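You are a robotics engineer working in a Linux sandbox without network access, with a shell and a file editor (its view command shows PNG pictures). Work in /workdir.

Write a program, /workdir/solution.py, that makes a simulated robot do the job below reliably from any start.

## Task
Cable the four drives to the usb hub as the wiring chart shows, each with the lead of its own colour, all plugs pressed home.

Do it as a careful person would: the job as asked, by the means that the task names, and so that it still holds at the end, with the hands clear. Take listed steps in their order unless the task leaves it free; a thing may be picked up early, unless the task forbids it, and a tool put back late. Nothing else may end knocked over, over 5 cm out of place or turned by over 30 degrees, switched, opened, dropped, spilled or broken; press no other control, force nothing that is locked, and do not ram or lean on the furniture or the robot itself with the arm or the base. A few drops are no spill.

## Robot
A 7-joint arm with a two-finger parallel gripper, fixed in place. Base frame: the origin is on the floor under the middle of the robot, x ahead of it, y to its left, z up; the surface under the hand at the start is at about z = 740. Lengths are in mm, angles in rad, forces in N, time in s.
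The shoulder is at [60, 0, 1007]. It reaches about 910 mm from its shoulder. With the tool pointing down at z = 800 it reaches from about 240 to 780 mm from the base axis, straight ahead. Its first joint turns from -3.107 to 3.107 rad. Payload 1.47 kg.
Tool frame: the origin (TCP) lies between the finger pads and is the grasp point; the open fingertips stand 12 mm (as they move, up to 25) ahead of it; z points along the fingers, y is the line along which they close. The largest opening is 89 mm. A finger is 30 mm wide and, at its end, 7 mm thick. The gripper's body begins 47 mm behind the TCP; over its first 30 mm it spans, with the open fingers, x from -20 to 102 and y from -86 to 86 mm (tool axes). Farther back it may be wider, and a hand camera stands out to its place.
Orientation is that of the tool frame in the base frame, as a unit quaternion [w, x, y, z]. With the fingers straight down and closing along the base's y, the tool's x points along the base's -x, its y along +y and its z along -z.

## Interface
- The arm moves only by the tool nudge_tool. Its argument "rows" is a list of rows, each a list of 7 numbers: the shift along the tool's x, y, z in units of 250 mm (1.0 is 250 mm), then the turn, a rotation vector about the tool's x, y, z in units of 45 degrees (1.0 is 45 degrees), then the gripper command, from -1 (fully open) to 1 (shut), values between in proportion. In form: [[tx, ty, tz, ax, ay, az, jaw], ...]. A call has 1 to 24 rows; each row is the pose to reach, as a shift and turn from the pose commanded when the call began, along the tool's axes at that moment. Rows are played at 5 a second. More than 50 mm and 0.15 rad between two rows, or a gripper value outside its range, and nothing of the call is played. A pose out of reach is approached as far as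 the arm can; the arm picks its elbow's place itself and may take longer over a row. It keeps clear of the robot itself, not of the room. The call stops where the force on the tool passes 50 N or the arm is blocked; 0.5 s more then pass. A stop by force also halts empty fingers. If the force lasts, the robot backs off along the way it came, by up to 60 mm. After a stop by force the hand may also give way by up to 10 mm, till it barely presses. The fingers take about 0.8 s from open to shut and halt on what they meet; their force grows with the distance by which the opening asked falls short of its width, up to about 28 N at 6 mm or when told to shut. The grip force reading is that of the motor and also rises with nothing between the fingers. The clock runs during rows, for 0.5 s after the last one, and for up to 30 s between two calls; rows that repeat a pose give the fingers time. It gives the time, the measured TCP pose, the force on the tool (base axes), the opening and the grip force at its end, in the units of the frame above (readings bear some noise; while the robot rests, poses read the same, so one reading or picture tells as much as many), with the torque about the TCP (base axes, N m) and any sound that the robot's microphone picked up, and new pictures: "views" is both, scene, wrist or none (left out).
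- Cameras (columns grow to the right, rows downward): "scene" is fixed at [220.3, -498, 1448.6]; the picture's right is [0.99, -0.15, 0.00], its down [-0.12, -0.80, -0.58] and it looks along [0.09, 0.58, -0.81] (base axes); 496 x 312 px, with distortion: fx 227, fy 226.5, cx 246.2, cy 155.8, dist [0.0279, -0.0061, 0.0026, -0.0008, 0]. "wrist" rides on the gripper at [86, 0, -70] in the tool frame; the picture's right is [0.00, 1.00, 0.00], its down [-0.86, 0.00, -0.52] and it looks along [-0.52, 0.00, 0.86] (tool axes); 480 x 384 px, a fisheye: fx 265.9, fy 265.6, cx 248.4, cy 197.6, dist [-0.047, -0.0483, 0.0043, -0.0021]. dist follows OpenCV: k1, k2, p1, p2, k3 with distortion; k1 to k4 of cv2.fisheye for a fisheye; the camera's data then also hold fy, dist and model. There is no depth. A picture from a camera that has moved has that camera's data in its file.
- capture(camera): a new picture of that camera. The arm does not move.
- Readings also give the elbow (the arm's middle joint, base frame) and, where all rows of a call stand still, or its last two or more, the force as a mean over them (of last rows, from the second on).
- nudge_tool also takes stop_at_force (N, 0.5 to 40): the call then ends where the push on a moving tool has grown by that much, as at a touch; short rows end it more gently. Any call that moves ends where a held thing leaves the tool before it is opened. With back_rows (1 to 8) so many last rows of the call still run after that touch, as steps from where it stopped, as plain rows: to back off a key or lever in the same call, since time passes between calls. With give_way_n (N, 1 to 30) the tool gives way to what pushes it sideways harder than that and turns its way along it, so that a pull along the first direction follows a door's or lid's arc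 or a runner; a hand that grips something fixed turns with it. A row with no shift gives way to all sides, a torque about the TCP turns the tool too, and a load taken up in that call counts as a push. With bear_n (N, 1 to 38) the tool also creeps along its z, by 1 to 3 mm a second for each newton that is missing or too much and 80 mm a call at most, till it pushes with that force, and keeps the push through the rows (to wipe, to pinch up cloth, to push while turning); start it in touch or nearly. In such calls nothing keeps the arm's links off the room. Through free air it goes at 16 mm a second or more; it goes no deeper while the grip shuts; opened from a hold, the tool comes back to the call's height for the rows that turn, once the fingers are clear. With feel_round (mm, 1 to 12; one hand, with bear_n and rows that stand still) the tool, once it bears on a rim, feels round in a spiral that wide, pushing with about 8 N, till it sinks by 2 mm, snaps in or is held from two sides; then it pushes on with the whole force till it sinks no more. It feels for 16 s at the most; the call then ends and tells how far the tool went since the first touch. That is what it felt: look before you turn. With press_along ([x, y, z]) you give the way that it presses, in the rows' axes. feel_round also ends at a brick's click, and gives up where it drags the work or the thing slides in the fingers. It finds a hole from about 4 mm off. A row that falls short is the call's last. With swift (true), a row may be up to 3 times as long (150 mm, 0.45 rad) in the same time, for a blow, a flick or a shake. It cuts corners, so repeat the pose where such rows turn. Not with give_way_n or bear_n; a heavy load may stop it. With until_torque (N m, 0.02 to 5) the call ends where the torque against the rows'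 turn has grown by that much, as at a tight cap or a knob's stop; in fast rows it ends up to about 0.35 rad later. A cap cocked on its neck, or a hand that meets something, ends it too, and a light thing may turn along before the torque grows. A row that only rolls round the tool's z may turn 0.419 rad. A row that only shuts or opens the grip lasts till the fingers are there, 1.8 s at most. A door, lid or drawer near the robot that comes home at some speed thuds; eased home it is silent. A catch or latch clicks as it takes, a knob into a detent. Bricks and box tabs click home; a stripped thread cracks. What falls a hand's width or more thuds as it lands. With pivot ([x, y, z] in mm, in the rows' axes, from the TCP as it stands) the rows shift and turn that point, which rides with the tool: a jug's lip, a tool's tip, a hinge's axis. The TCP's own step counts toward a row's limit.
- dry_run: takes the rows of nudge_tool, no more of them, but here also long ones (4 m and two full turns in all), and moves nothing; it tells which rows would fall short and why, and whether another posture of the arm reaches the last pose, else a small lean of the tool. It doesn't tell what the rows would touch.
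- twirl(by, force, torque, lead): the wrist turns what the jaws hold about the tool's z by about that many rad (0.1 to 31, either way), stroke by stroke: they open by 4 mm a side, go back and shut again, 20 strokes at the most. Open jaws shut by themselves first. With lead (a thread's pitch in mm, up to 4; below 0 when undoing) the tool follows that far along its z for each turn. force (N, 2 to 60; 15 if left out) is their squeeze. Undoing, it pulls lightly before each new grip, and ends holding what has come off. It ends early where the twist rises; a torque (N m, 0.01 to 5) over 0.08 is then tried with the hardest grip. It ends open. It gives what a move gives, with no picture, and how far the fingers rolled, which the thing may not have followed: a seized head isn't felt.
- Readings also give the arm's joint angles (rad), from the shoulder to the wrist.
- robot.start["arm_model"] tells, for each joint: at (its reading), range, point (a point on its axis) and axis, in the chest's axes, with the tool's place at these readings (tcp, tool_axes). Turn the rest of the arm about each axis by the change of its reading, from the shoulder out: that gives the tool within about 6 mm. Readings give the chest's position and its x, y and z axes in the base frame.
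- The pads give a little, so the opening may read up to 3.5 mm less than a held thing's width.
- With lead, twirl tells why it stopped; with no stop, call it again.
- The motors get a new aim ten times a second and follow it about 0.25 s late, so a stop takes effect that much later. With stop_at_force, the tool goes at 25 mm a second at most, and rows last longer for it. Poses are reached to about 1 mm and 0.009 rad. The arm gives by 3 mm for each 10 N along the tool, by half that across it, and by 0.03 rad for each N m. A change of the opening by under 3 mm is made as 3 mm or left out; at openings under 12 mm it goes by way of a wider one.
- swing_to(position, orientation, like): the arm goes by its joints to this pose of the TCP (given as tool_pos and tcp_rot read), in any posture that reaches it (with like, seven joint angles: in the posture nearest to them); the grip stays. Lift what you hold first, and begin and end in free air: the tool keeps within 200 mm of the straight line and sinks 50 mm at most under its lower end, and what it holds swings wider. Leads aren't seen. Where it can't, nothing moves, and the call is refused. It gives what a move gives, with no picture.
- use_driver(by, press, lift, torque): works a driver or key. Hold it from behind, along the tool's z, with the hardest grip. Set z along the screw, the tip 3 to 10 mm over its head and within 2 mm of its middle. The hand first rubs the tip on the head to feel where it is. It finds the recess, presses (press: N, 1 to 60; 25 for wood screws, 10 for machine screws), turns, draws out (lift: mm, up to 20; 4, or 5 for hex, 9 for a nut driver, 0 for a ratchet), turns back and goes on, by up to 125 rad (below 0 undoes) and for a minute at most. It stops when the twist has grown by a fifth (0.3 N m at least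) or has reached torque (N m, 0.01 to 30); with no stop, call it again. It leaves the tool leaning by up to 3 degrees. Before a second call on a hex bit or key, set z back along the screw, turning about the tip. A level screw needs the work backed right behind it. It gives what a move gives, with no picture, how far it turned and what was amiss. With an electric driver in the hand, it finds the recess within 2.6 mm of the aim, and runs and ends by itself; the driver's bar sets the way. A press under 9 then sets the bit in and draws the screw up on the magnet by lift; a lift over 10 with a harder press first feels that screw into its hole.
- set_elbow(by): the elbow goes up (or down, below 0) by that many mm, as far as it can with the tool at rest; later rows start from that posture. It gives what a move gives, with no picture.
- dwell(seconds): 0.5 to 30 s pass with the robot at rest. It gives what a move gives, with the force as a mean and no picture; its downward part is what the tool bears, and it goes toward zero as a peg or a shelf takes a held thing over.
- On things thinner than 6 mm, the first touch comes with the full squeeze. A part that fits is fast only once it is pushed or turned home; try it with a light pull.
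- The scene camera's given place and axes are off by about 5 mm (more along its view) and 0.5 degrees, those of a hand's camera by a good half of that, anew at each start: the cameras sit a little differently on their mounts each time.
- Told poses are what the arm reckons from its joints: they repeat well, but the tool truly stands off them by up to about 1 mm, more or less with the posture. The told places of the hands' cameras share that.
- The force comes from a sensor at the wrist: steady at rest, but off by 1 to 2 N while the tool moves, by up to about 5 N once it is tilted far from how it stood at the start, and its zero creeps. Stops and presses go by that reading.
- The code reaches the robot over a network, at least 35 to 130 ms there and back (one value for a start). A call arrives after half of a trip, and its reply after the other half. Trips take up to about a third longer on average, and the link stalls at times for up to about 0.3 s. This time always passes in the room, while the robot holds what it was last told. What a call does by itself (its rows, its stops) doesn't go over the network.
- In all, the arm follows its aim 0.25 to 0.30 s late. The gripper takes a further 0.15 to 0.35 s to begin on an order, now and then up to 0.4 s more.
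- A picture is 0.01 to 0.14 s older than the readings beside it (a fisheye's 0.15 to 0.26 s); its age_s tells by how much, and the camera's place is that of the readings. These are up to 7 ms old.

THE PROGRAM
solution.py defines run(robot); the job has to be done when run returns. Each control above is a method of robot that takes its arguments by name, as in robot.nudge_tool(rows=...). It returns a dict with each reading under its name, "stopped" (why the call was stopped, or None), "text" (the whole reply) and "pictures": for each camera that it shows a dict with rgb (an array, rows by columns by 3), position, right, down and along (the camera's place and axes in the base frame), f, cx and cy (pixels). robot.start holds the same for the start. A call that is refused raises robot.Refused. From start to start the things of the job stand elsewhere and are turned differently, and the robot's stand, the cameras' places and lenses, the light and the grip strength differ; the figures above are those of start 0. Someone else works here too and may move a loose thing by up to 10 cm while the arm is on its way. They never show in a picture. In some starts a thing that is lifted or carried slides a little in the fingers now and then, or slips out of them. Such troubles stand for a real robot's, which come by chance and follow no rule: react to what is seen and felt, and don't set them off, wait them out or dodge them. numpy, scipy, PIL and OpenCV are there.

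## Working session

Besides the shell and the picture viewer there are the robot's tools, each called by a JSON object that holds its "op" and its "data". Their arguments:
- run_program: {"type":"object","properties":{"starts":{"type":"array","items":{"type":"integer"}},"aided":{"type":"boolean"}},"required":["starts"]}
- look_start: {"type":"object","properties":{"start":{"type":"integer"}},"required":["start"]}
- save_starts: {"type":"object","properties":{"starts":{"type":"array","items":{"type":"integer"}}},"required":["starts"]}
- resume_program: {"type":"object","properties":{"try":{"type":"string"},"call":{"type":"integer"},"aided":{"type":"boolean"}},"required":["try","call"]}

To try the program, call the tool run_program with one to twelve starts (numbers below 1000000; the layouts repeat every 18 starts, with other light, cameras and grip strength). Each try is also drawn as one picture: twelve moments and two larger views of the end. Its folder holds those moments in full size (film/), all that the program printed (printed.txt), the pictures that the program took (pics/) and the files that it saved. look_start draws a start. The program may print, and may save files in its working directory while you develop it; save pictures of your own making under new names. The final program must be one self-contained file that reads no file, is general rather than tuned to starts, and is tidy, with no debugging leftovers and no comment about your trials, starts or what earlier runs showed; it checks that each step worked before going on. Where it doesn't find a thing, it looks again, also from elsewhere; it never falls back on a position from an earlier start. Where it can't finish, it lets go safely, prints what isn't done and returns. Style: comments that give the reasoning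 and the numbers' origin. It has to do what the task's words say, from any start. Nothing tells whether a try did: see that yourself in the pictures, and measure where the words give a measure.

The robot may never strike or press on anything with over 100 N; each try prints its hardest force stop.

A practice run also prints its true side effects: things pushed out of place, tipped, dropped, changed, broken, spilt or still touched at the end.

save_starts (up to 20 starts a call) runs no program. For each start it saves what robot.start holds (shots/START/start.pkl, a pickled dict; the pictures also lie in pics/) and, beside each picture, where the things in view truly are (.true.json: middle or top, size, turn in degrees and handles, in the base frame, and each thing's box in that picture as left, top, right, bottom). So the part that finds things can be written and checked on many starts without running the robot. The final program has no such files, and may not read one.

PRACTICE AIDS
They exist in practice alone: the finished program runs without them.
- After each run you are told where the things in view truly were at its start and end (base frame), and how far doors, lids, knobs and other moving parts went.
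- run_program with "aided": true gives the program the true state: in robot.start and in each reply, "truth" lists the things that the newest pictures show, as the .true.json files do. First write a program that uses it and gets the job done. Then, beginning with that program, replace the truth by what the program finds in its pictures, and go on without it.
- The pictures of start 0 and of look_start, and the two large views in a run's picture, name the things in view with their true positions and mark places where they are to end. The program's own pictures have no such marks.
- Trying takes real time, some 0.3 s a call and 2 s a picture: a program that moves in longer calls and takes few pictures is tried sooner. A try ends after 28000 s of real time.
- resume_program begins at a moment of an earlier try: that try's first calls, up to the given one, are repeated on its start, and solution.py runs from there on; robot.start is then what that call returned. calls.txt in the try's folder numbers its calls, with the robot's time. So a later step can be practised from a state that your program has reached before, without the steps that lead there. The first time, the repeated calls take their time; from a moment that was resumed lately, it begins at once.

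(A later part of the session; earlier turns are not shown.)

{"op": "run_program", "data": {"starts": [0,1,2,3,5,6,8,11], "aided": true}}

```text
start 0: the program ran to its end; ended at 39 s after 31 calls; force stops 0; side effects: none; picture: runs/015_start0/film.png
truly, at the start (base frame, mm): red usb lead middle [381.0, -289.0, 743.0]; red usb plug middle [270.0, -180.0, 744.0], turned -130.0 degrees; red usb plug middle [509.0, -378.0, 744.0], turned -130.0 degrees; yellow usb lead middle [614.0, -19.0, 743.0]; yellow usb plug middle [524.0, 108.0, 744.0], turned -149.0 degrees; yellow usb plug middle [682.0, -159.0, 744.0], turned -149.0 degrees; green usb lead middle [555.0, -93.0, 743.0]; green usb plug middle [447.0, 18.0, 744.0], turned -141.0 degrees; green usb plug middle [644.0, -221.0, 744.0], turned -141.0 degrees; blue usb lead middle [322.0, -333.0, 743.0]; blue usb plug middle [206.0, -229.0, 744.0], turned -127.0 degrees; blue usb plug middle [453.0, -416.0, 744.0], turned -127.0 degrees; usb hub middle [405.0, -122.0, 764.0], turned -135.0 degrees; drive bank middle [480.0, -233.0, 785.0], turned -139.0 degrees
truly, at the end (base frame, mm): red usb lead middle [381.0, -289.0, 743.0]; red usb plug middle [270.0, -180.0, 744.0], turned -130.0 degrees; red usb plug middle [509.0, -378.0, 744.0], turned -130.0 degrees; yellow usb lead middle [614.0, -19.0, 743.0]; yellow usb plug middle [682.0, -159.0, 744.0], turned -149.0 degrees; green usb lead middle [555.0, -93.0, 743.0]; green usb plug middle [447.0, 18.0, 744.0], turned -141.0 degrees; green usb plug middle [644.0, -221.0, 744.0], turned -141.0 degrees; blue usb lead middle [322.0, -333.0, 743.0]; blue usb plug middle [206.0, -229.0, 744.0], turned -127.0 degrees; blue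 usb plug middle [453.0, -416.0, 744.0], turned -127.0 degrees; usb hub middle [405.0, -122.0, 764.0], turned -135.0 degrees; drive bank middle [480.0, -233.0, 785.0], turned -139.0 degrees; power pack middle [297.0, -438.0, 753.0], turned -41.0 degrees; brown card box left front ear middle [122.0, -372.0, 741.0], turned to -0.0 degrees (shut 90.0, open 0.0); brown card box left side middle [191.0, -441.0, 741.0], turned to 0.0 degrees (shut 90.0, open 0.0)
truly, parts that move: brown card box left front ear turns from 90 (shut) to 0 (open) degrees: -0 at the start, -0 to -0 on the way, -0 at the end; brown card box left side turns from 90 (shut) to 0 (open) degrees: 0 at the start, 0 to 0 on the way, 0 at the end
CRASH
real 26 cpu 2

start 1: the program ran to its end; ended at 309 s after 269 calls; force stops 0; side effects: none; picture: runs/015_start1/film.png
truly, at the start (base frame, mm): red usb lead middle [414.0, 427.0, 743.0]; red usb plug middle [297.0, 325.0, 744.0], turned -44.0 degrees; red usb plug middle [513.0, 546.0, 744.0], turned -44.0 degrees; yellow usb lead middle [169.0, 659.0, 743.0]; yellow usb plug middle [62.0, 546.0, 744.0], turned -48.0 degrees; yellow usb plug middle [293.0, 752.0, 744.0], turned -48.0 degrees; green usb lead middle [234.0, 591.0, 743.0]; green usb plug middle [162.0, 458.0, 744.0], turned -33.0 degrees; green usb plug middle [331.0, 717.0, 744.0], turned -33.0 degrees; blue usb lead middle [487.0, 380.0, 743.0]; blue usb plug middle [362.0, 288.0, 744.0], turned -49.0 degrees; blue usb plug middle [596.0, 491.0, 744.0], turned -49.0 degrees; door lever middle [-307.0, 644.0, 1021.0], turned to -0.0 degrees (shut 0.0, open 40.0); usb hub middle [268.0, 484.0, 764.0], turned -47.0 degrees
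truly, at the end (base frame, mm): red usb lead middle [414.0, 427.0, 743.0]; red usb plug middle [297.0, 325.0, 744.0], turned -44.0 degrees; red usb plug middle [513.0, 546.0, 744.0], turned -44.0 degrees; yellow usb lead middle [169.0, 659.0, 743.0]; yellow usb plug middle [62.0, 546.0, 744.0], turned -48.0 degrees; yellow usb plug middle [293.0, 752.0, 744.0], turned -48.0 degrees; green usb lead middle [234.0, 591.0, 743.0]; green usb plug middle [162.0, 458.0, 744.0], turned -33.0 degrees; green usb plug middle [331.0, 717.0, 744.0], turned -33.0 degrees; blue usb lead middle [375.0, 484.0, 826.0]; blue usb plug middle [265.0, 502.0, 801.0], turned -27.0 degrees; blue usb plug middle [392.0, 508.0, 843.0], turned 44.0 degrees; brown card box left front ear middle [514.0, 193.0, 741.0], turned to -0.0 degrees (shut 90.0, open 0.0); power pack middle [580.0, 368.0, 753.0], turned 49.0 degrees; brown card box left side middle [583.0, 262.0, 741.0], turned to 0.0 degrees (shut 90.0, open 0.0); usb hub middle [268.0, 484.0, 764.0], turned -47.0 degrees
truly, parts that move: door lever turns from 0 (shut) to 40 (open) degrees: -0 at the start, -0 to -0 on the way, -0 at the end; brown card box left front ear turns from 90 (shut) to 0 (open) degrees: -0 at the start, -0 to -0 on the way, -0 at the end; brown card box left back ear turns from 90 (shut) to 0 (open) degrees: 0 at the start, 0 to 0 on the way, 0 at the end; brown card box left side turns from 90 (shut) to 0 (open) degrees: 0 at the start, 0 to 0 on the way, 0 at the end; brown card box left lid wing turns from 90 (shut) to 0 (open) degrees: 0 at the start, 0 to 0 on the way, 0 at the end
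seated 1
real 340 cpu 25

start 2: the program ran to its end; ended at 331 s after 261 calls; force stops 0; side effects: none; picture: runs/015_start2/film.png
truly, at the start (base frame, mm): red usb lead middle [344.0, 356.0, 743.0]; red usb plug middle [222.0, 259.0, 744.0], turned -47.0 degrees; red usb plug middle [448.0, 471.0, 744.0], turned -47.0 degrees; yellow usb lead middle [70.0, 617.0, 743.0]; yellow usb plug middle [-17.0, 488.0, 744.0], turned -38.0 degrees; yellow usb plug middle [176.0, 731.0, 744.0], turned -38.0 degrees; green usb lead middle [171.0, 561.0, 743.0]; green usb plug middle [68.0, 445.0, 744.0], turned -46.0 degrees; green usb plug middle [292.0, 659.0, 744.0], turned -46.0 degrees; blue usb lead middle [384.0, 304.0, 743.0]; blue usb plug middle [281.0, 188.0, 744.0], turned -37.0 degrees; blue usb plug middle [468.0, 435.0, 744.0], turned -37.0 degrees; usb hub middle [194.0, 397.0, 764.0], turned -43.0 degrees; drive bank middle [291.0, 504.0, 785.0], turned -45.0 degrees; door lever middle [-377.0, 573.0, 1021.0], turned to -0.0 degrees (shut 0.0, open 40.0)
truly, at the end (base frame, mm): red usb lead middle [344.0, 356.0, 743.0]; red usb plug middle [222.0, 259.0, 744.0], turned -47.0 degrees; red usb plug middle [448.0, 471.0, 744.0], turned -47.0 degrees; yellow usb lead middle [70.0, 617.0, 743.0]; yellow usb plug middle [-17.0, 488.0, 744.0], turned -38.0 degrees; yellow usb plug middle [176.0, 731.0, 744.0], turned -38.0 degrees; green usb lead middle [171.0, 561.0, 743.0]; green usb plug middle [68.0, 445.0, 744.0], turned -46.0 degrees; green usb plug middle [292.0, 659.0, 744.0], turned -46.0 degrees; blue usb lead middle [204.0, 426.0, 823.0]; blue usb plug middle [172.0, 379.0, 801.0], turned 108.0 degrees; blue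 usb plug middle [311.0, 436.0, 844.0], turned 45.0 degrees; usb hub middle [194.0, 397.0, 764.0], turned -43.0 degrees; drive bank middle [291.0, 504.0, 785.0], turned -45.0 degrees; power pack middle [509.0, 297.0, 753.0], turned 49.0 degrees
truly, parts that move: door lever turns from 0 (shut) to 40 (open) degrees: -0 at the start, -0 to -0 on the way, -0 at the end; brown card box left front ear turns from 90 (shut) to 0 (open) degrees: -0 at the start, -0 to -0 on the way, -0 at the end; brown card box left side turns from 90 (shut) to 0 (open) degrees: 0 at the start, 0 to 0 on the way, 0 at the end; brown card box left back ear turns from 90 (shut) to 0 (open) degrees: 0 at the start, 0 to 0 on the way, 0 at the end; brown card box left lid wing turns from 90 (shut) to 0 (open) degrees: 0 at the start, 0 to 0 on the way, 0 at the end
seated 1
real 416 cpu 23

start 3: the program ran to its end; ended at 199 s after 153 calls; force stops 0; side effects: none; picture: runs/015_start3/film.png
truly, at the start (base frame, mm): red usb lead middle [529.0, 327.0, 743.0]; red usb plug middle [410.0, 226.0, 744.0], turned -45.0 degrees; red usb plug middle [629.0, 446.0, 744.0], turned -45.0 degrees; yellow usb lead middle [270.0, 560.0, 743.0]; yellow usb plug middle [175.0, 436.0, 744.0], turned -42.0 degrees; yellow usb plug middle [383.0, 666.0, 744.0], turned -42.0 degrees; green usb lead middle [308.0, 531.0, 743.0]; green usb plug middle [206.0, 413.0, 744.0], turned -46.0 degrees; green usb plug middle [428.0, 630.0, 744.0], turned -46.0 degrees; blue usb lead middle [578.0, 272.0, 743.0]; blue usb plug middle [445.0, 193.0, 744.0], turned -55.0 degrees; blue usb plug middle [698.0, 371.0, 744.0], turned -55.0 degrees; usb hub middle [355.0, 372.0, 764.0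], turned -51.0 degrees; drive bank middle [460.0, 462.0, 785.0], turned -49.0 degrees
truly, at the end (base frame, mm): red usb lead middle [529.0, 327.0, 743.0]; red usb plug middle [410.0, 226.0, 744.0], turned -45.0 degrees; red usb plug middle [629.0, 446.0, 744.0], turned -45.0 degrees; yellow usb lead middle [270.0, 560.0, 743.0]; yellow usb plug middle [175.0, 436.0, 744.0], turned -42.0 degrees; yellow usb plug middle [383.0, 666.0, 744.0], turned -42.0 degrees; green usb lead middle [308.0, 531.0, 743.0]; green usb plug middle [206.0, 413.0, 744.0], turned -46.0 degrees; green usb plug middle [428.0, 630.0, 744.0], turned -46.0 degrees; blue usb lead middle [504.0, 313.0, 826.0]; blue usb plug middle [455.0, 207.0, 748.0], turned -29.0 degrees; blue usb plug middle [478.0, 393.0, 843.0], turned 41.0 degrees; drive bank middle [460.0, 462.0, 785.0], turned -49.0 degrees; usb hub middle [355.0, 372.0, 764.0], turned -51.0 degrees; power pack middle [686.0, 262.0, 753.0], turned 49.0 degrees; wiring chart middle [640.0, 650.0, 873.0], turned -49.0 degrees
truly, parts that move: brown card box left front ear turns from 90 (shut) to 0 (open) degrees: -0 at the start, -0 to -0 on the way, -0 at the end; brown card box left side turns from 90 (shut) to 0 (open) degrees: 0 at the start, 0 to 0 on the way, 0 at the end; brown card box left back ear turns from 90 (shut) to 0 (open) degrees: 0 at the start, 0 to 0 on the way, 0 at the end; brown card box left lid wing turns from 90 (shut) to 0 (open) degrees: 0 at the start, 0 to 0 on the way, 0 at the end
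seated 1
real 173 cpu 24

start 5: the program ran to its end; ended at 382 s after 295 calls; force stops 0; side effects: none; picture: runs/015_start5/film.png
truly, at the start (base frame, mm): red usb lead middle [400.0, 281.0, 743.0]; red usb plug middle [279.0, 182.0, 744.0], turned -46.0 degrees; red usb plug middle [503.0, 397.0, 744.0], turned -46.0 degrees; yellow usb lead middle [158.0, 519.0, 743.0]; yellow usb plug middle [61.0, 397.0, 744.0], turned -43.0 degrees; yellow usb plug middle [272.0, 624.0, 744.0], turned -43.0 degrees; green usb lead middle [217.0, 469.0, 743.0]; green usb plug middle [123.0, 345.0, 744.0], turned -42.0 degrees; green usb plug middle [329.0, 577.0, 744.0], turned -42.0 degrees; blue usb lead middle [491.0, 257.0, 743.0]; blue usb plug middle [352.0, 186.0, 744.0], turned -58.0 degrees; blue usb plug middle [616.0, 349.0, 744.0], turned -58.0 degrees; usb hub middle [265.0, 341.0, 764.0], turned -49.0 degrees; drive bank middle [369.0, 439.0, 785.0], turned -44.0 degrees
truly, at the end (base frame, mm): red usb lead middle [400.0, 281.0, 743.0]; red usb plug middle [279.0, 182.0, 744.0], turned -46.0 degrees; red usb plug middle [503.0, 397.0, 744.0], turned -46.0 degrees; yellow usb lead middle [301.0, 476.0, 839.0]; yellow usb plug middle [332.0, 431.0, 843.0], turned -133.0 degrees; yellow usb plug middle [198.0, 468.0, 754.0], turned 80.0 degrees; green usb lead middle [217.0, 469.0, 743.0]; green usb plug middle [123.0, 345.0, 744.0], turned -42.0 degrees; green usb plug middle [329.0, 577.0, 744.0], turned -41.0 degrees; blue usb lead middle [318.0, 380.0, 897.0]; blue usb plug middle [392.0, 373.0, 843.0], turned 45.0 degrees; blue usb plug middle [248.0, 355.0, 801.0], turned 42.0 degrees; usb hub middle [265.0, 341.0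, 764.0], turned -49.0 degrees; drive bank middle [369.0, 439.0, 785.0], turned -44.0 degrees
truly, parts that move: brown card box left front ear turns from 90 (shut) to 0 (open) degrees: -0 at the start, -0 to -0 on the way, -0 at the end; brown card box left side turns from 90 (shut) to 0 (open) degrees: 0 at the start, 0 to 0 on the way, 0 at the end; brown card box left back ear turns from 90 (shut) to 0 (open) degrees: 0 at the start, 0 to 0 on the way, 0 at the end; brown card box left lid wing turns from 90 (shut) to 0 (open) degrees: 0 at the start, 0 to 0 on the way, 0 at the end
seated 3
real 377 cpu 33

start 6: the program ran to its end; ended at 277 s after 225 calls; force stops 0; side effects: none; picture: runs/015_start6/film.png
truly, at the start (base frame, mm): red usb lead middle [393.0, 371.0, 743.0]; red usb plug middle [266.0, 281.0, 744.0], turned -50.0 degrees; red usb plug middle [504.0, 480.0, 744.0], turned -50.0 degrees; yellow usb lead middle [167.0, 633.0, 743.0]; yellow usb plug middle [55.0, 525.0, 744.0], turned -51.0 degrees; yellow usb plug middle [294.0, 722.0, 744.0], turned -50.0 degrees; green usb lead middle [222.0, 533.0, 743.0]; green usb plug middle [137.0, 403.0, 744.0], turned -38.0 degrees; green usb plug middle [326.0, 648.0, 744.0], turned -38.0 degrees; blue usb lead middle [499.0, 338.0, 743.0]; blue usb plug middle [404.0, 216.0, 744.0], turned -33.0 degrees; blue usb plug middle [574.0, 475.0, 744.0], turned -33.0 degrees; brown card box left front ear middle [514.0, 122.0, 741.0], turned to -0.0 degrees (shut 90.0, open 0.0); brown card box inner wall middle [564.0, 5.0, 741.0], turned to 0.0 degrees (shut 90.0, open 0.0); brown card box wall top middle [581.0, 22.0, 741.0], turned to -0.0 degrees (shut 90.0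, open 0.0); brown card box left side middle [583.0, 191.0, 741.0], turned to 0.0 degrees (shut 90.0, open 0.0)
truly, at the end (base frame, mm): red usb lead middle [393.0, 371.0, 743.0]; red usb plug middle [266.0, 281.0, 744.0], turned -50.0 degrees; red usb plug middle [504.0, 480.0, 744.0], turned -50.0 degrees; yellow usb lead middle [375.0, 568.0, 830.0]; yellow usb plug middle [330.0, 497.0, 843.0], turned -134.0 degrees; yellow usb plug middle [345.0, 673.0, 748.0], turned 51.0 degrees; green usb lead middle [222.0, 533.0, 743.0]; green usb plug middle [137.0, 403.0, 744.0], turned -38.0 degrees; green usb plug middle [326.0, 648.0, 744.0], turned -38.0 degrees; blue usb lead middle [333.0, 369.0, 839.0]; blue usb plug middle [338.0, 267.0, 751.0], turned 49.0 degrees; blue usb plug middle [391.0, 438.0, 843.0], turned -133.0 degrees; drive bank middle [366.0, 505.0, 785.0], turned -43.0 degrees; power pack middle [580.0, 297.0, 753.0], turned 49.0 degrees; usb hub middle [270.0, 411.0, 764.0], turned -45.0 degrees; brown card box left back ear middle [650.0, 258.0, 741.0], turned to 0.0 degrees (shut 90.0, open 0.0)
truly, parts that move: brown card box left front ear turns from 90 (shut) to 0 (open) degrees: -0 at the start, -0 to -0 on the way, -0 at the end; brown card box inner wall turns from 90 (shut) to 0 (open) degrees: 0 at the start, 0 to 0 on the way, 0 at the end; brown card box wall top turns from 90 (shut) to 0 (open) degrees: -0 at the start, -0 to -0 on the way, -0 at the end; brown card box left side turns from 90 (shut) to 0 (open) degrees: 0 at the start, 0 to 0 on the way, 0 at the end; door lever turns from 0 (shut) to 40 (open) degrees: -0 at the start, -0 to -0 on the way, -0 at the end; brown card box left back ear turns from 90 (shut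) to 0 (open) degrees: 0 at the start, 0 to 0 on the way, 0 at the end; brown card box left lid wing turns from 90 (shut) to 0 (open) degrees: 0 at the start, 0 to 0 on the way, 0 at the end
seated 2
real 241 cpu 26

start 8: the program ran to its end; ended at 444 s after 361 calls; force stops 1, the hardest at 50 N; side effects: none; picture: runs/015_start8/film.png
truly, at the start (base frame, mm): red usb lead middle [444.0, 393.0, 743.0]; red usb plug middle [320.0, 299.0, 744.0], turned -48.0 degrees; red usb plug middle [551.0, 505.0, 744.0], turned -48.0 degrees; yellow usb lead middle [191.0, 653.0, 743.0]; yellow usb plug middle [68.0, 557.0, 744.0], turned -57.0 degrees; yellow usb plug middle [327.0, 728.0, 744.0], turned -57.0 degrees; green usb lead middle [252.0, 609.0, 743.0]; green usb plug middle [152.0, 489.0, 744.0], turned -45.0 degrees; green usb plug middle [369.0, 710.0, 744.0], turned -45.0 degrees; blue usb lead middle [511.0, 331.0, 743.0]; blue usb plug middle [374.0, 257.0, 744.0], turned -57.0 degrees; blue usb plug middle [634.0, 426.0, 744.0], turned -57.0 degrees; usb hub middle [299.0, 441.0, 764.0], turned -45.0 degrees; drive bank middle [405.0, 544.0, 785.0], turned -45.0 degrees; power pack middle [615.0, 332.0, 753.0], turned 49.0 degrees; brown card box left front ear middle [549.0, 157.0, 741.0], turned to -0.0 degrees (shut 90.0, open 0.0)
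truly, at the end (base frame, mm): red usb lead middle [444.0, 393.0, 743.0]; red usb plug middle [320.0, 299.0, 744.0], turned -48.0 degrees; red usb plug middle [551.0, 505.0, 744.0], turned -48.0 degrees; yellow usb lead middle [335.0, 534.0, 852.0]; yellow usb plug middle [252.0, 482.0, 801.0], turned -134.0 degrees; yellow usb plug middle [400.0, 537.0, 773.0], turned -38.0 degrees; green usb lead middle [252.0, 609.0, 743.0]; green usb plug middle [152.0, 489.0, 744.0], turned -45.0 degrees; green usb plug middle [369.0, 710.0, 744.0], turned -45.0 degrees; blue usb lead middle [344.0, 442.0, 882.0]; blue usb plug middle [428.0, 477.0, 844.0], turned 46.0 degrees; blue usb plug middle [280.0, 452.0, 801.0], turned 45.0 degrees; drive bank middle [405.0, 544.0, 785.0], turned -45.0 degrees; usb hub middle [299.0, 441.0, 764.0], turned -45.0 degrees; wiring chart middle [548.0, 741.0, 873.0], turned -46.0 degrees; power pack middle [615.0, 332.0, 753.0], turned 49.0 degrees
truly, parts that move: brown card box left front ear turns from 90 (shut) to 0 (open) degrees: -0 at the start, -0 to -0 on the way, -0 at the end; brown card box left side turns from 90 (shut) to 0 (open) degrees: 0 at the start, 0 to 0 on the way, 0 at the end; brown card box left back ear turns from 90 (shut) to 0 (open) degrees: 0 at the start, 0 to 0 on the way, 0 at the end; brown card box left lid wing turns from 90 (shut) to 0 (open) degrees: 0 at the start, 0 to 0 on the way, 0 at the end; door lever turns from 0 (shut) to 40 (open) degrees: -0 at the start, -0 to -0 on the way, -0 at the end
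seated 3
real 510 cpu 34

start 11: the program ran to its end; ended at 126 s after 107 calls; force stops 0; side effects: none; picture: runs/015_start11/film.png
truly, at the start (base frame, mm): red usb lead middle [497.0, 43.0, 743.0]; red usb plug middle [341.0, 25.0, 744.0], turned -78.0 degrees; red usb plug middle [644.0, 89.0, 744.0], turned -78.0 degrees; yellow usb lead middle [484.0, 291.0, 744.0]; yellow usb plug middle [339.0, 348.0, 744.0], turned -115.0 degrees; yellow usb plug middle [619.0, 215.0, 744.0], turned -110.0 degrees; green usb lead middle [480.0, 302.0, 743.0]; green usb plug middle [327.0, 286.0, 744.0], turned -97.0 degrees; green usb plug middle [634.0, 295.0, 744.0], turned -91.0 degrees; blue usb lead middle [483.0, -43.0, 743.0]; blue usb plug middle [330.0, -22.0, 744.0], turned -93.0 degrees; blue usb plug middle [639.0, -39.0, 744.0], turned -93.0 degrees; drive bank middle [502.0, 141.0, 785.0], turned -89.0 degrees; usb hub middle [372.0, 159.0, 764.0], turned -92.0 degrees; wiring chart middle [792.0, 196.0, 873.0], turned -89.0 degrees; power pack middle [520.0, -150.0, 753.0], turned 4.0 degrees
truly, at the end (base frame, mm): red usb lead middle [497.0, 43.0, 743.0]; red usb plug middle [341.0, 25.0, 744.0], turned -78.0 degrees; red usb plug middle [644.0, 89.0, 744.0], turned -78.0 degrees; yellow usb lead middle [484.0, 291.0, 744.0]; yellow usb plug middle [339.0, 348.0, 744.0], turned -115.0 degrees; yellow usb plug middle [619.0, 215.0, 744.0], turned -110.0 degrees; green usb lead middle [480.0, 302.0, 743.0]; green usb plug middle [327.0, 286.0, 744.0], turned -97.0 degrees; green usb plug middle [634.0, 295.0, 744.0], turned -91.0 degrees; blue usb lead middle [483.0, -43.0, 743.0]; blue usb plug middle [330.0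, -22.0, 744.0], turned -93.0 degrees; blue usb plug middle [639.0, -39.0, 744.0], turned -93.0 degrees
truly, parts that move: brown card box left front ear turns from 90 (shut) to 0 (open) degrees: -0 at the start, -0 to -0 on the way, -0 at the end; door lever turns from 0 (shut) to 40 (open) degrees: -0 at the start, -0 to -0 on the way, -0 at the end; brown card box left side turns from 90 (shut) to 0 (open) degrees: 0 at the start, 0 to 0 on the way, 0 at the end; brown card box inner wall turns from 90 (shut) to 0 (open) degrees: 0 at the start, 0 to 0 on the way, 0 at the end; brown card box wall top turns from 90 (shut) to 0 (open) degrees: -0 at the start, -0 to -0 on the way, -0 at the end
seated 0
real 77 cpu 4
```

```bash
cd /workdir; tail -4 runs/015_start0/dbg.txt | cut -c1-200; for s in 1 2 3 5 6 8 11; do echo "== $s"; grep -B2 TROUBLE runs/015_start$s/dbg.txt | cut -c1-150 | grep -v '^--' | head -6; done; grep -h "peck (0, 0)\|pushed\|pressed\|port seen" runs/015_start{1,2,8}/dbg.txt | cut -c1-130
```

```text
  File "solution.py", line 414, in read_chart
    raise Trouble(f"the chart's {COLOURS[colour]} line was not seen")
<run_path>.Trouble: the chart's blue line was not seen

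== 1
[135]   pushed 4.9 [ 0.5 -4.7 21.9] False err[-0.2  0.3 -0.2] tdip87 dip89 roll1
[143]   pressed [ 0.4 -0.1 21.3] [ 0.4 -0.1 21.3] [0.3 0.  0.2] False
[145] TROUBLE the blue plug did not snap home
[239]   peck (5, 0) touch [0.  0.4 0.1] sink 0.1 [ 2.8 -5.6 13.8] False lever 0.7
[247]   peck (-5, 0) touch [-0.   0.8  0.1] sink 0.1 [ 3.1 -5.1 13.5] False lever -3.5
[248] TROUBLE the blue plug did not enter its port
== 2
[115]   touched [-0.1  1.  -1.1] [1.4 0.  1.4]
[120]   gripped 5.9 [-0.2 -0.3  0.5] [ 1.8 -0.2  0.7] [-0.8  0.   0. ]
[121] TROUBLE the fingers are 6 mm apart, so they hold no plug
[230]   pushed 3.2 [-3.3 -7.3 22.8] False err[1.8 0.1 0.9] tdip82 dip88 roll-1
[239]   pressed [-0.8 -0.1 21. ] [-0.8 -0.1 21. ] [ 0.1 -0.1 -0.1] False
[241] TROUBLE the blue plug did not snap home
== 3
[103]   close [0.92] [ 5.5  1.4 -7.9] err[ 0.5 -0.1 -9.8] tdip29 dip8 roll-1
[105]   close [0.78, 0.8] [-2.5  1.3 13.4] err[1.7 1.8 2.5] tdip0 dip-12 roll3
[105] TROUBLE the blue plug was not where it had been seen
[128]   route [[179.0, 88.0, 168.0], [198.0, 51.0, 127.0]] [ 7 13] 34 [70.]
[132]   close [0.92] [  2.4   1.  -12.3] err[ 0.3 -0.4 -8.7] tdip4 dip-4 roll1
[132] TROUBLE the blue plug was not where it had been seen
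== 5
[235]   pushed 4.9 [ 0.  -2.9 20.6] False err[-0.4  0.2 -0.3] tdip84 dip89 roll-0
[244]   pressed [ 0.4  0.4 21.4] [ 0.4  0.4 21.4] [0.4 0.  0.4] False
[246] TROUBLE the yellow plug did not snap home
[274]   close [0.93, 0.91] [0.5 0.  1.8] err[-0.2  0.  -4.4] tdip36 dip16 roll14
[275]   met [-0.9 -1.3 10. ]
[275] TROUBLE the hand met something over the yellow plug
== 6
[61]   gripped 16.0 [-0.4 -0.4  0.6] [ 0.5 -0.4  0.1] [ 0.  -0.   0.8]
[63]   route [[125.0, 215.0, 145.0], [72.0, 149.0, 163.0]] [10 12] 24 [84.]
[64] TROUBLE the arm was stopped on its way
[199]   close [0.84, 0.26] [ 0.2 -1.4  0.1] err[-1.7 -0.   3.1] tdip24 dip30 roll3
[205]   gripped 4.8 [ 0.4 -0.8 -0.2] [0.  0.6 0.5] [-0.5 -0.  -0.5]
[206] TROUBLE the fingers are 5 mm apart, so they hold no plug
== 8
[130]   close [0.91, 0.9] [ 2.  -1.7  0.1] err[-0.6  0.4  0.4] tdip11 dip-12 roll0
[131]   met [-8.8 14.  25.5]
[131] TROUBLE the hand met something over the blue plug
[315]   pushed 2.8 [-0.2 -2.6 22. ] False err[-0.3  0.3  1. ] tdip87 dip89 roll1
[337]   pressed [ 0.5  0.5 31.7] [ 0.5  0.4 -0.4] [  2.3 -16.9  42.8] False
[339] TROUBLE the yellow plug did not snap home
== 11
[30] calibrated [ 1.1  2.  -2.1  1.2  6.9  5.6 -3.3] 0.20557076056836365 rise 0.3000000000000682
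[30] chart [[0.6499999761581421, 0.8100000023841858, 0.8500000238418579, 0.5600000023841858], [0.8100000023841858, 0.7200000286102295, 0.7200000286102
[45] TROUBLE it found no way there; nothing moved
[48]   withdrawn None
[48] TROUBLE it found no way there; nothing moved
[51]   withdrawn None
[71]   port seen 0.93 [-0.9 -1.1  0. ] held err[-0.8  0.1 -1. ] tdip89 dip90 roll-0
[77]   peck (0, 0) touch [-0.4  0.2 -2.1] sink 2.8 [-1.  -3.  11.4] False lever 0.4
[79]   pushed 7.1 [-1.1 -2.7 11.8] True err[-0.6  0.4 -0.4] tdip90 dip90 roll-0
[124]   port seen 0.85 [-2.3  1.2  0. ] held err[-0.5 -0.2  0.1] tdip90 dip90 roll0
[132]   peck (0, 0) touch [ 0.1 -0.4  0. ] sink 3.0 [-0.2 -1.7 12. ] False lever -3.5
[135]   pushed 4.9 [ 0.5 -4.7 21.9] False err[-0.2  0.3 -0.2] tdip87 dip89 roll1
[143]   pressed [ 0.4 -0.1 21.3] [ 0.4 -0.1 21.3] [0.3 0.  0.2] False
[189]   port seen 0.83 [-1.2  1.4  0. ] held err[-0.9 -1.  -0.2] tdip81 dip90 roll0
[194]   peck (0, 0) touch [ 0.3  0.2 -0. ] sink 1.8 [-0.1 -3.5 11.9] False lever -0.4
[197]   pushed 2.2 [ 0.7 -8.7 23.7] False err[-0.9 -1.1 -0.4] tdip79 dip89 roll-1
[214]   pushed 1.9 [ 4.8 -8.7 22.7] False err[-0.6 -0.9  1. ] tdip79 dip89 roll-1
[225]   pushed 1.7 [ 1.8 -9.  21. ] False err[-0.4 -1.4  0.2] tdip80 dip89 roll-1
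[74]   port seen 0.86 [-1.8  0.   0. ] held err[-1.4 -0.2 -0.4] tdip89 dip90 roll0
[81]   peck (0, 0) touch [ 0.6 -0.4  0.6] sink 2.6 [ 2.4 -2.1 10.6] False lever -7.5
[84]   pushed 9.5 [ 1.1 -2.3 14.4] True err[-0.5  0.1  0.3] tdip88 dip89 roll-0
[164]   port seen 0.69 [-0.9 -0.3  0. ] held err[-0.8  0.8 -0.1] tdip88 dip90 roll0
[171]   peck (0, 0) touch [2.6 2.9 0.5] sink 1.1 [-2.2 -2.8 13.1] False lever 6.6
[173]   pushed 0.9 [-3.1 -3.3 21.4] False err[-0.3  0.4  0.5] tdip89 dip88 roll-1
[183]   pushed 0.9 [-0.6 -7.  24.1] False err[ 0.2 -0.1  0. ] tdip87 dip89 roll-0
[193]   pushed 1.8 [-3.2 -9.  24.5] False err[ 0.5 -0.4  0.7] tdip88 dip88 roll-1
[202]   pushed 1.0 [-1.  -7.9 26. ] False err[ 0.6 -0.2  0.3] tdip87 dip89 roll-0
[212]   pushed 1.7 [-1.9 -7.6 24.7] False err[1.1 0.6 1. ] tdip85 dip88 roll-1
[230]   pushed 3.2 [-3.3 -7.3 22.8] False err[1.8 0.1 0.9] tdip82 dip88 roll-1
[239]   pressed [-0.8 -0.1 21. ] [-0.8 -0.1 21. ] [ 0.1 -0.1 -0.1] False
[71]   port seen 0.75 [-3.  -1.1  0. ] held err[-1.2 -0.7 -0.8] tdip89 dip90 roll-0
[76]   peck (0, 0) touch [0.3 0.1 0.3] sink 0.5 [ 0.8 -3.3 13.2] False lever 6.5
[88]   pushed 4.1 [ 0.7 -4.7 21.3] False err[-0.4 -0.8 -0.5] tdip87 dip89 roll-0
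[102]   pressed [ 0.1 -0.2 30.8] [-2.1  4.  24.7] [-2.4 -4.2 36.1] True
[174]   port seen 0.92 [0.4 0.5 0. ] held err[-0.3  0.3 -0. ] tdip89 dip90 roll-0
[180]   peck (0, 0) touch [ 0.2  0.4 -0.7] sink 2.0 [ 1.2 -2.9 12.1] False lever -1.6
[184]   pushed 4.2 [ 2.5 -5.2 22.1] False err[0.3 0.2 0.6] tdip89 dip89 roll0
[195]   pressed [-0.4 -0.5 29.7] [ 0.1  0.8 24.9] [-1.  -4.5 19.7] True
[238]   port seen 0.8 [ 1.6 -0.6  0. ] held err[-0.3  0.3  1. ] tdip89 dip90 roll-0
[245]   peck (0, 0) touch [-0.2  0.2 -0.1] sink 2.0 [-0.6 -3.8 13.1] False lever 4.9
[248]   pushed 5.1 [-0.5 -6.4 23.1] False err[-0.4 -0.   0.8] tdip88 dip89 roll-0
[260]   pressed [-0.4  0.  29. ] [ 0.3  0.5 24.7] [-0.4 -3.  18. ] True
[305]   port seen 0.29 [-3.2  1.4  0. ] held err[-1.   0.8  1. ] tdip87 dip90 roll0
[312]   peck (0, 0) touch [0.9 0.  2.7] sink 2.3 [-0.1 -2.1 12.1] False lever 23.0
[315]   pushed 2.8 [-0.2 -2.6 22. ] False err[-0.3  0.3  1. ] tdip87 dip89 roll1
[337]   pressed [ 0.5  0.5 31.7] [ 0.5  0.4 -0.4] [  2.3 -16.9  42.8] False
```

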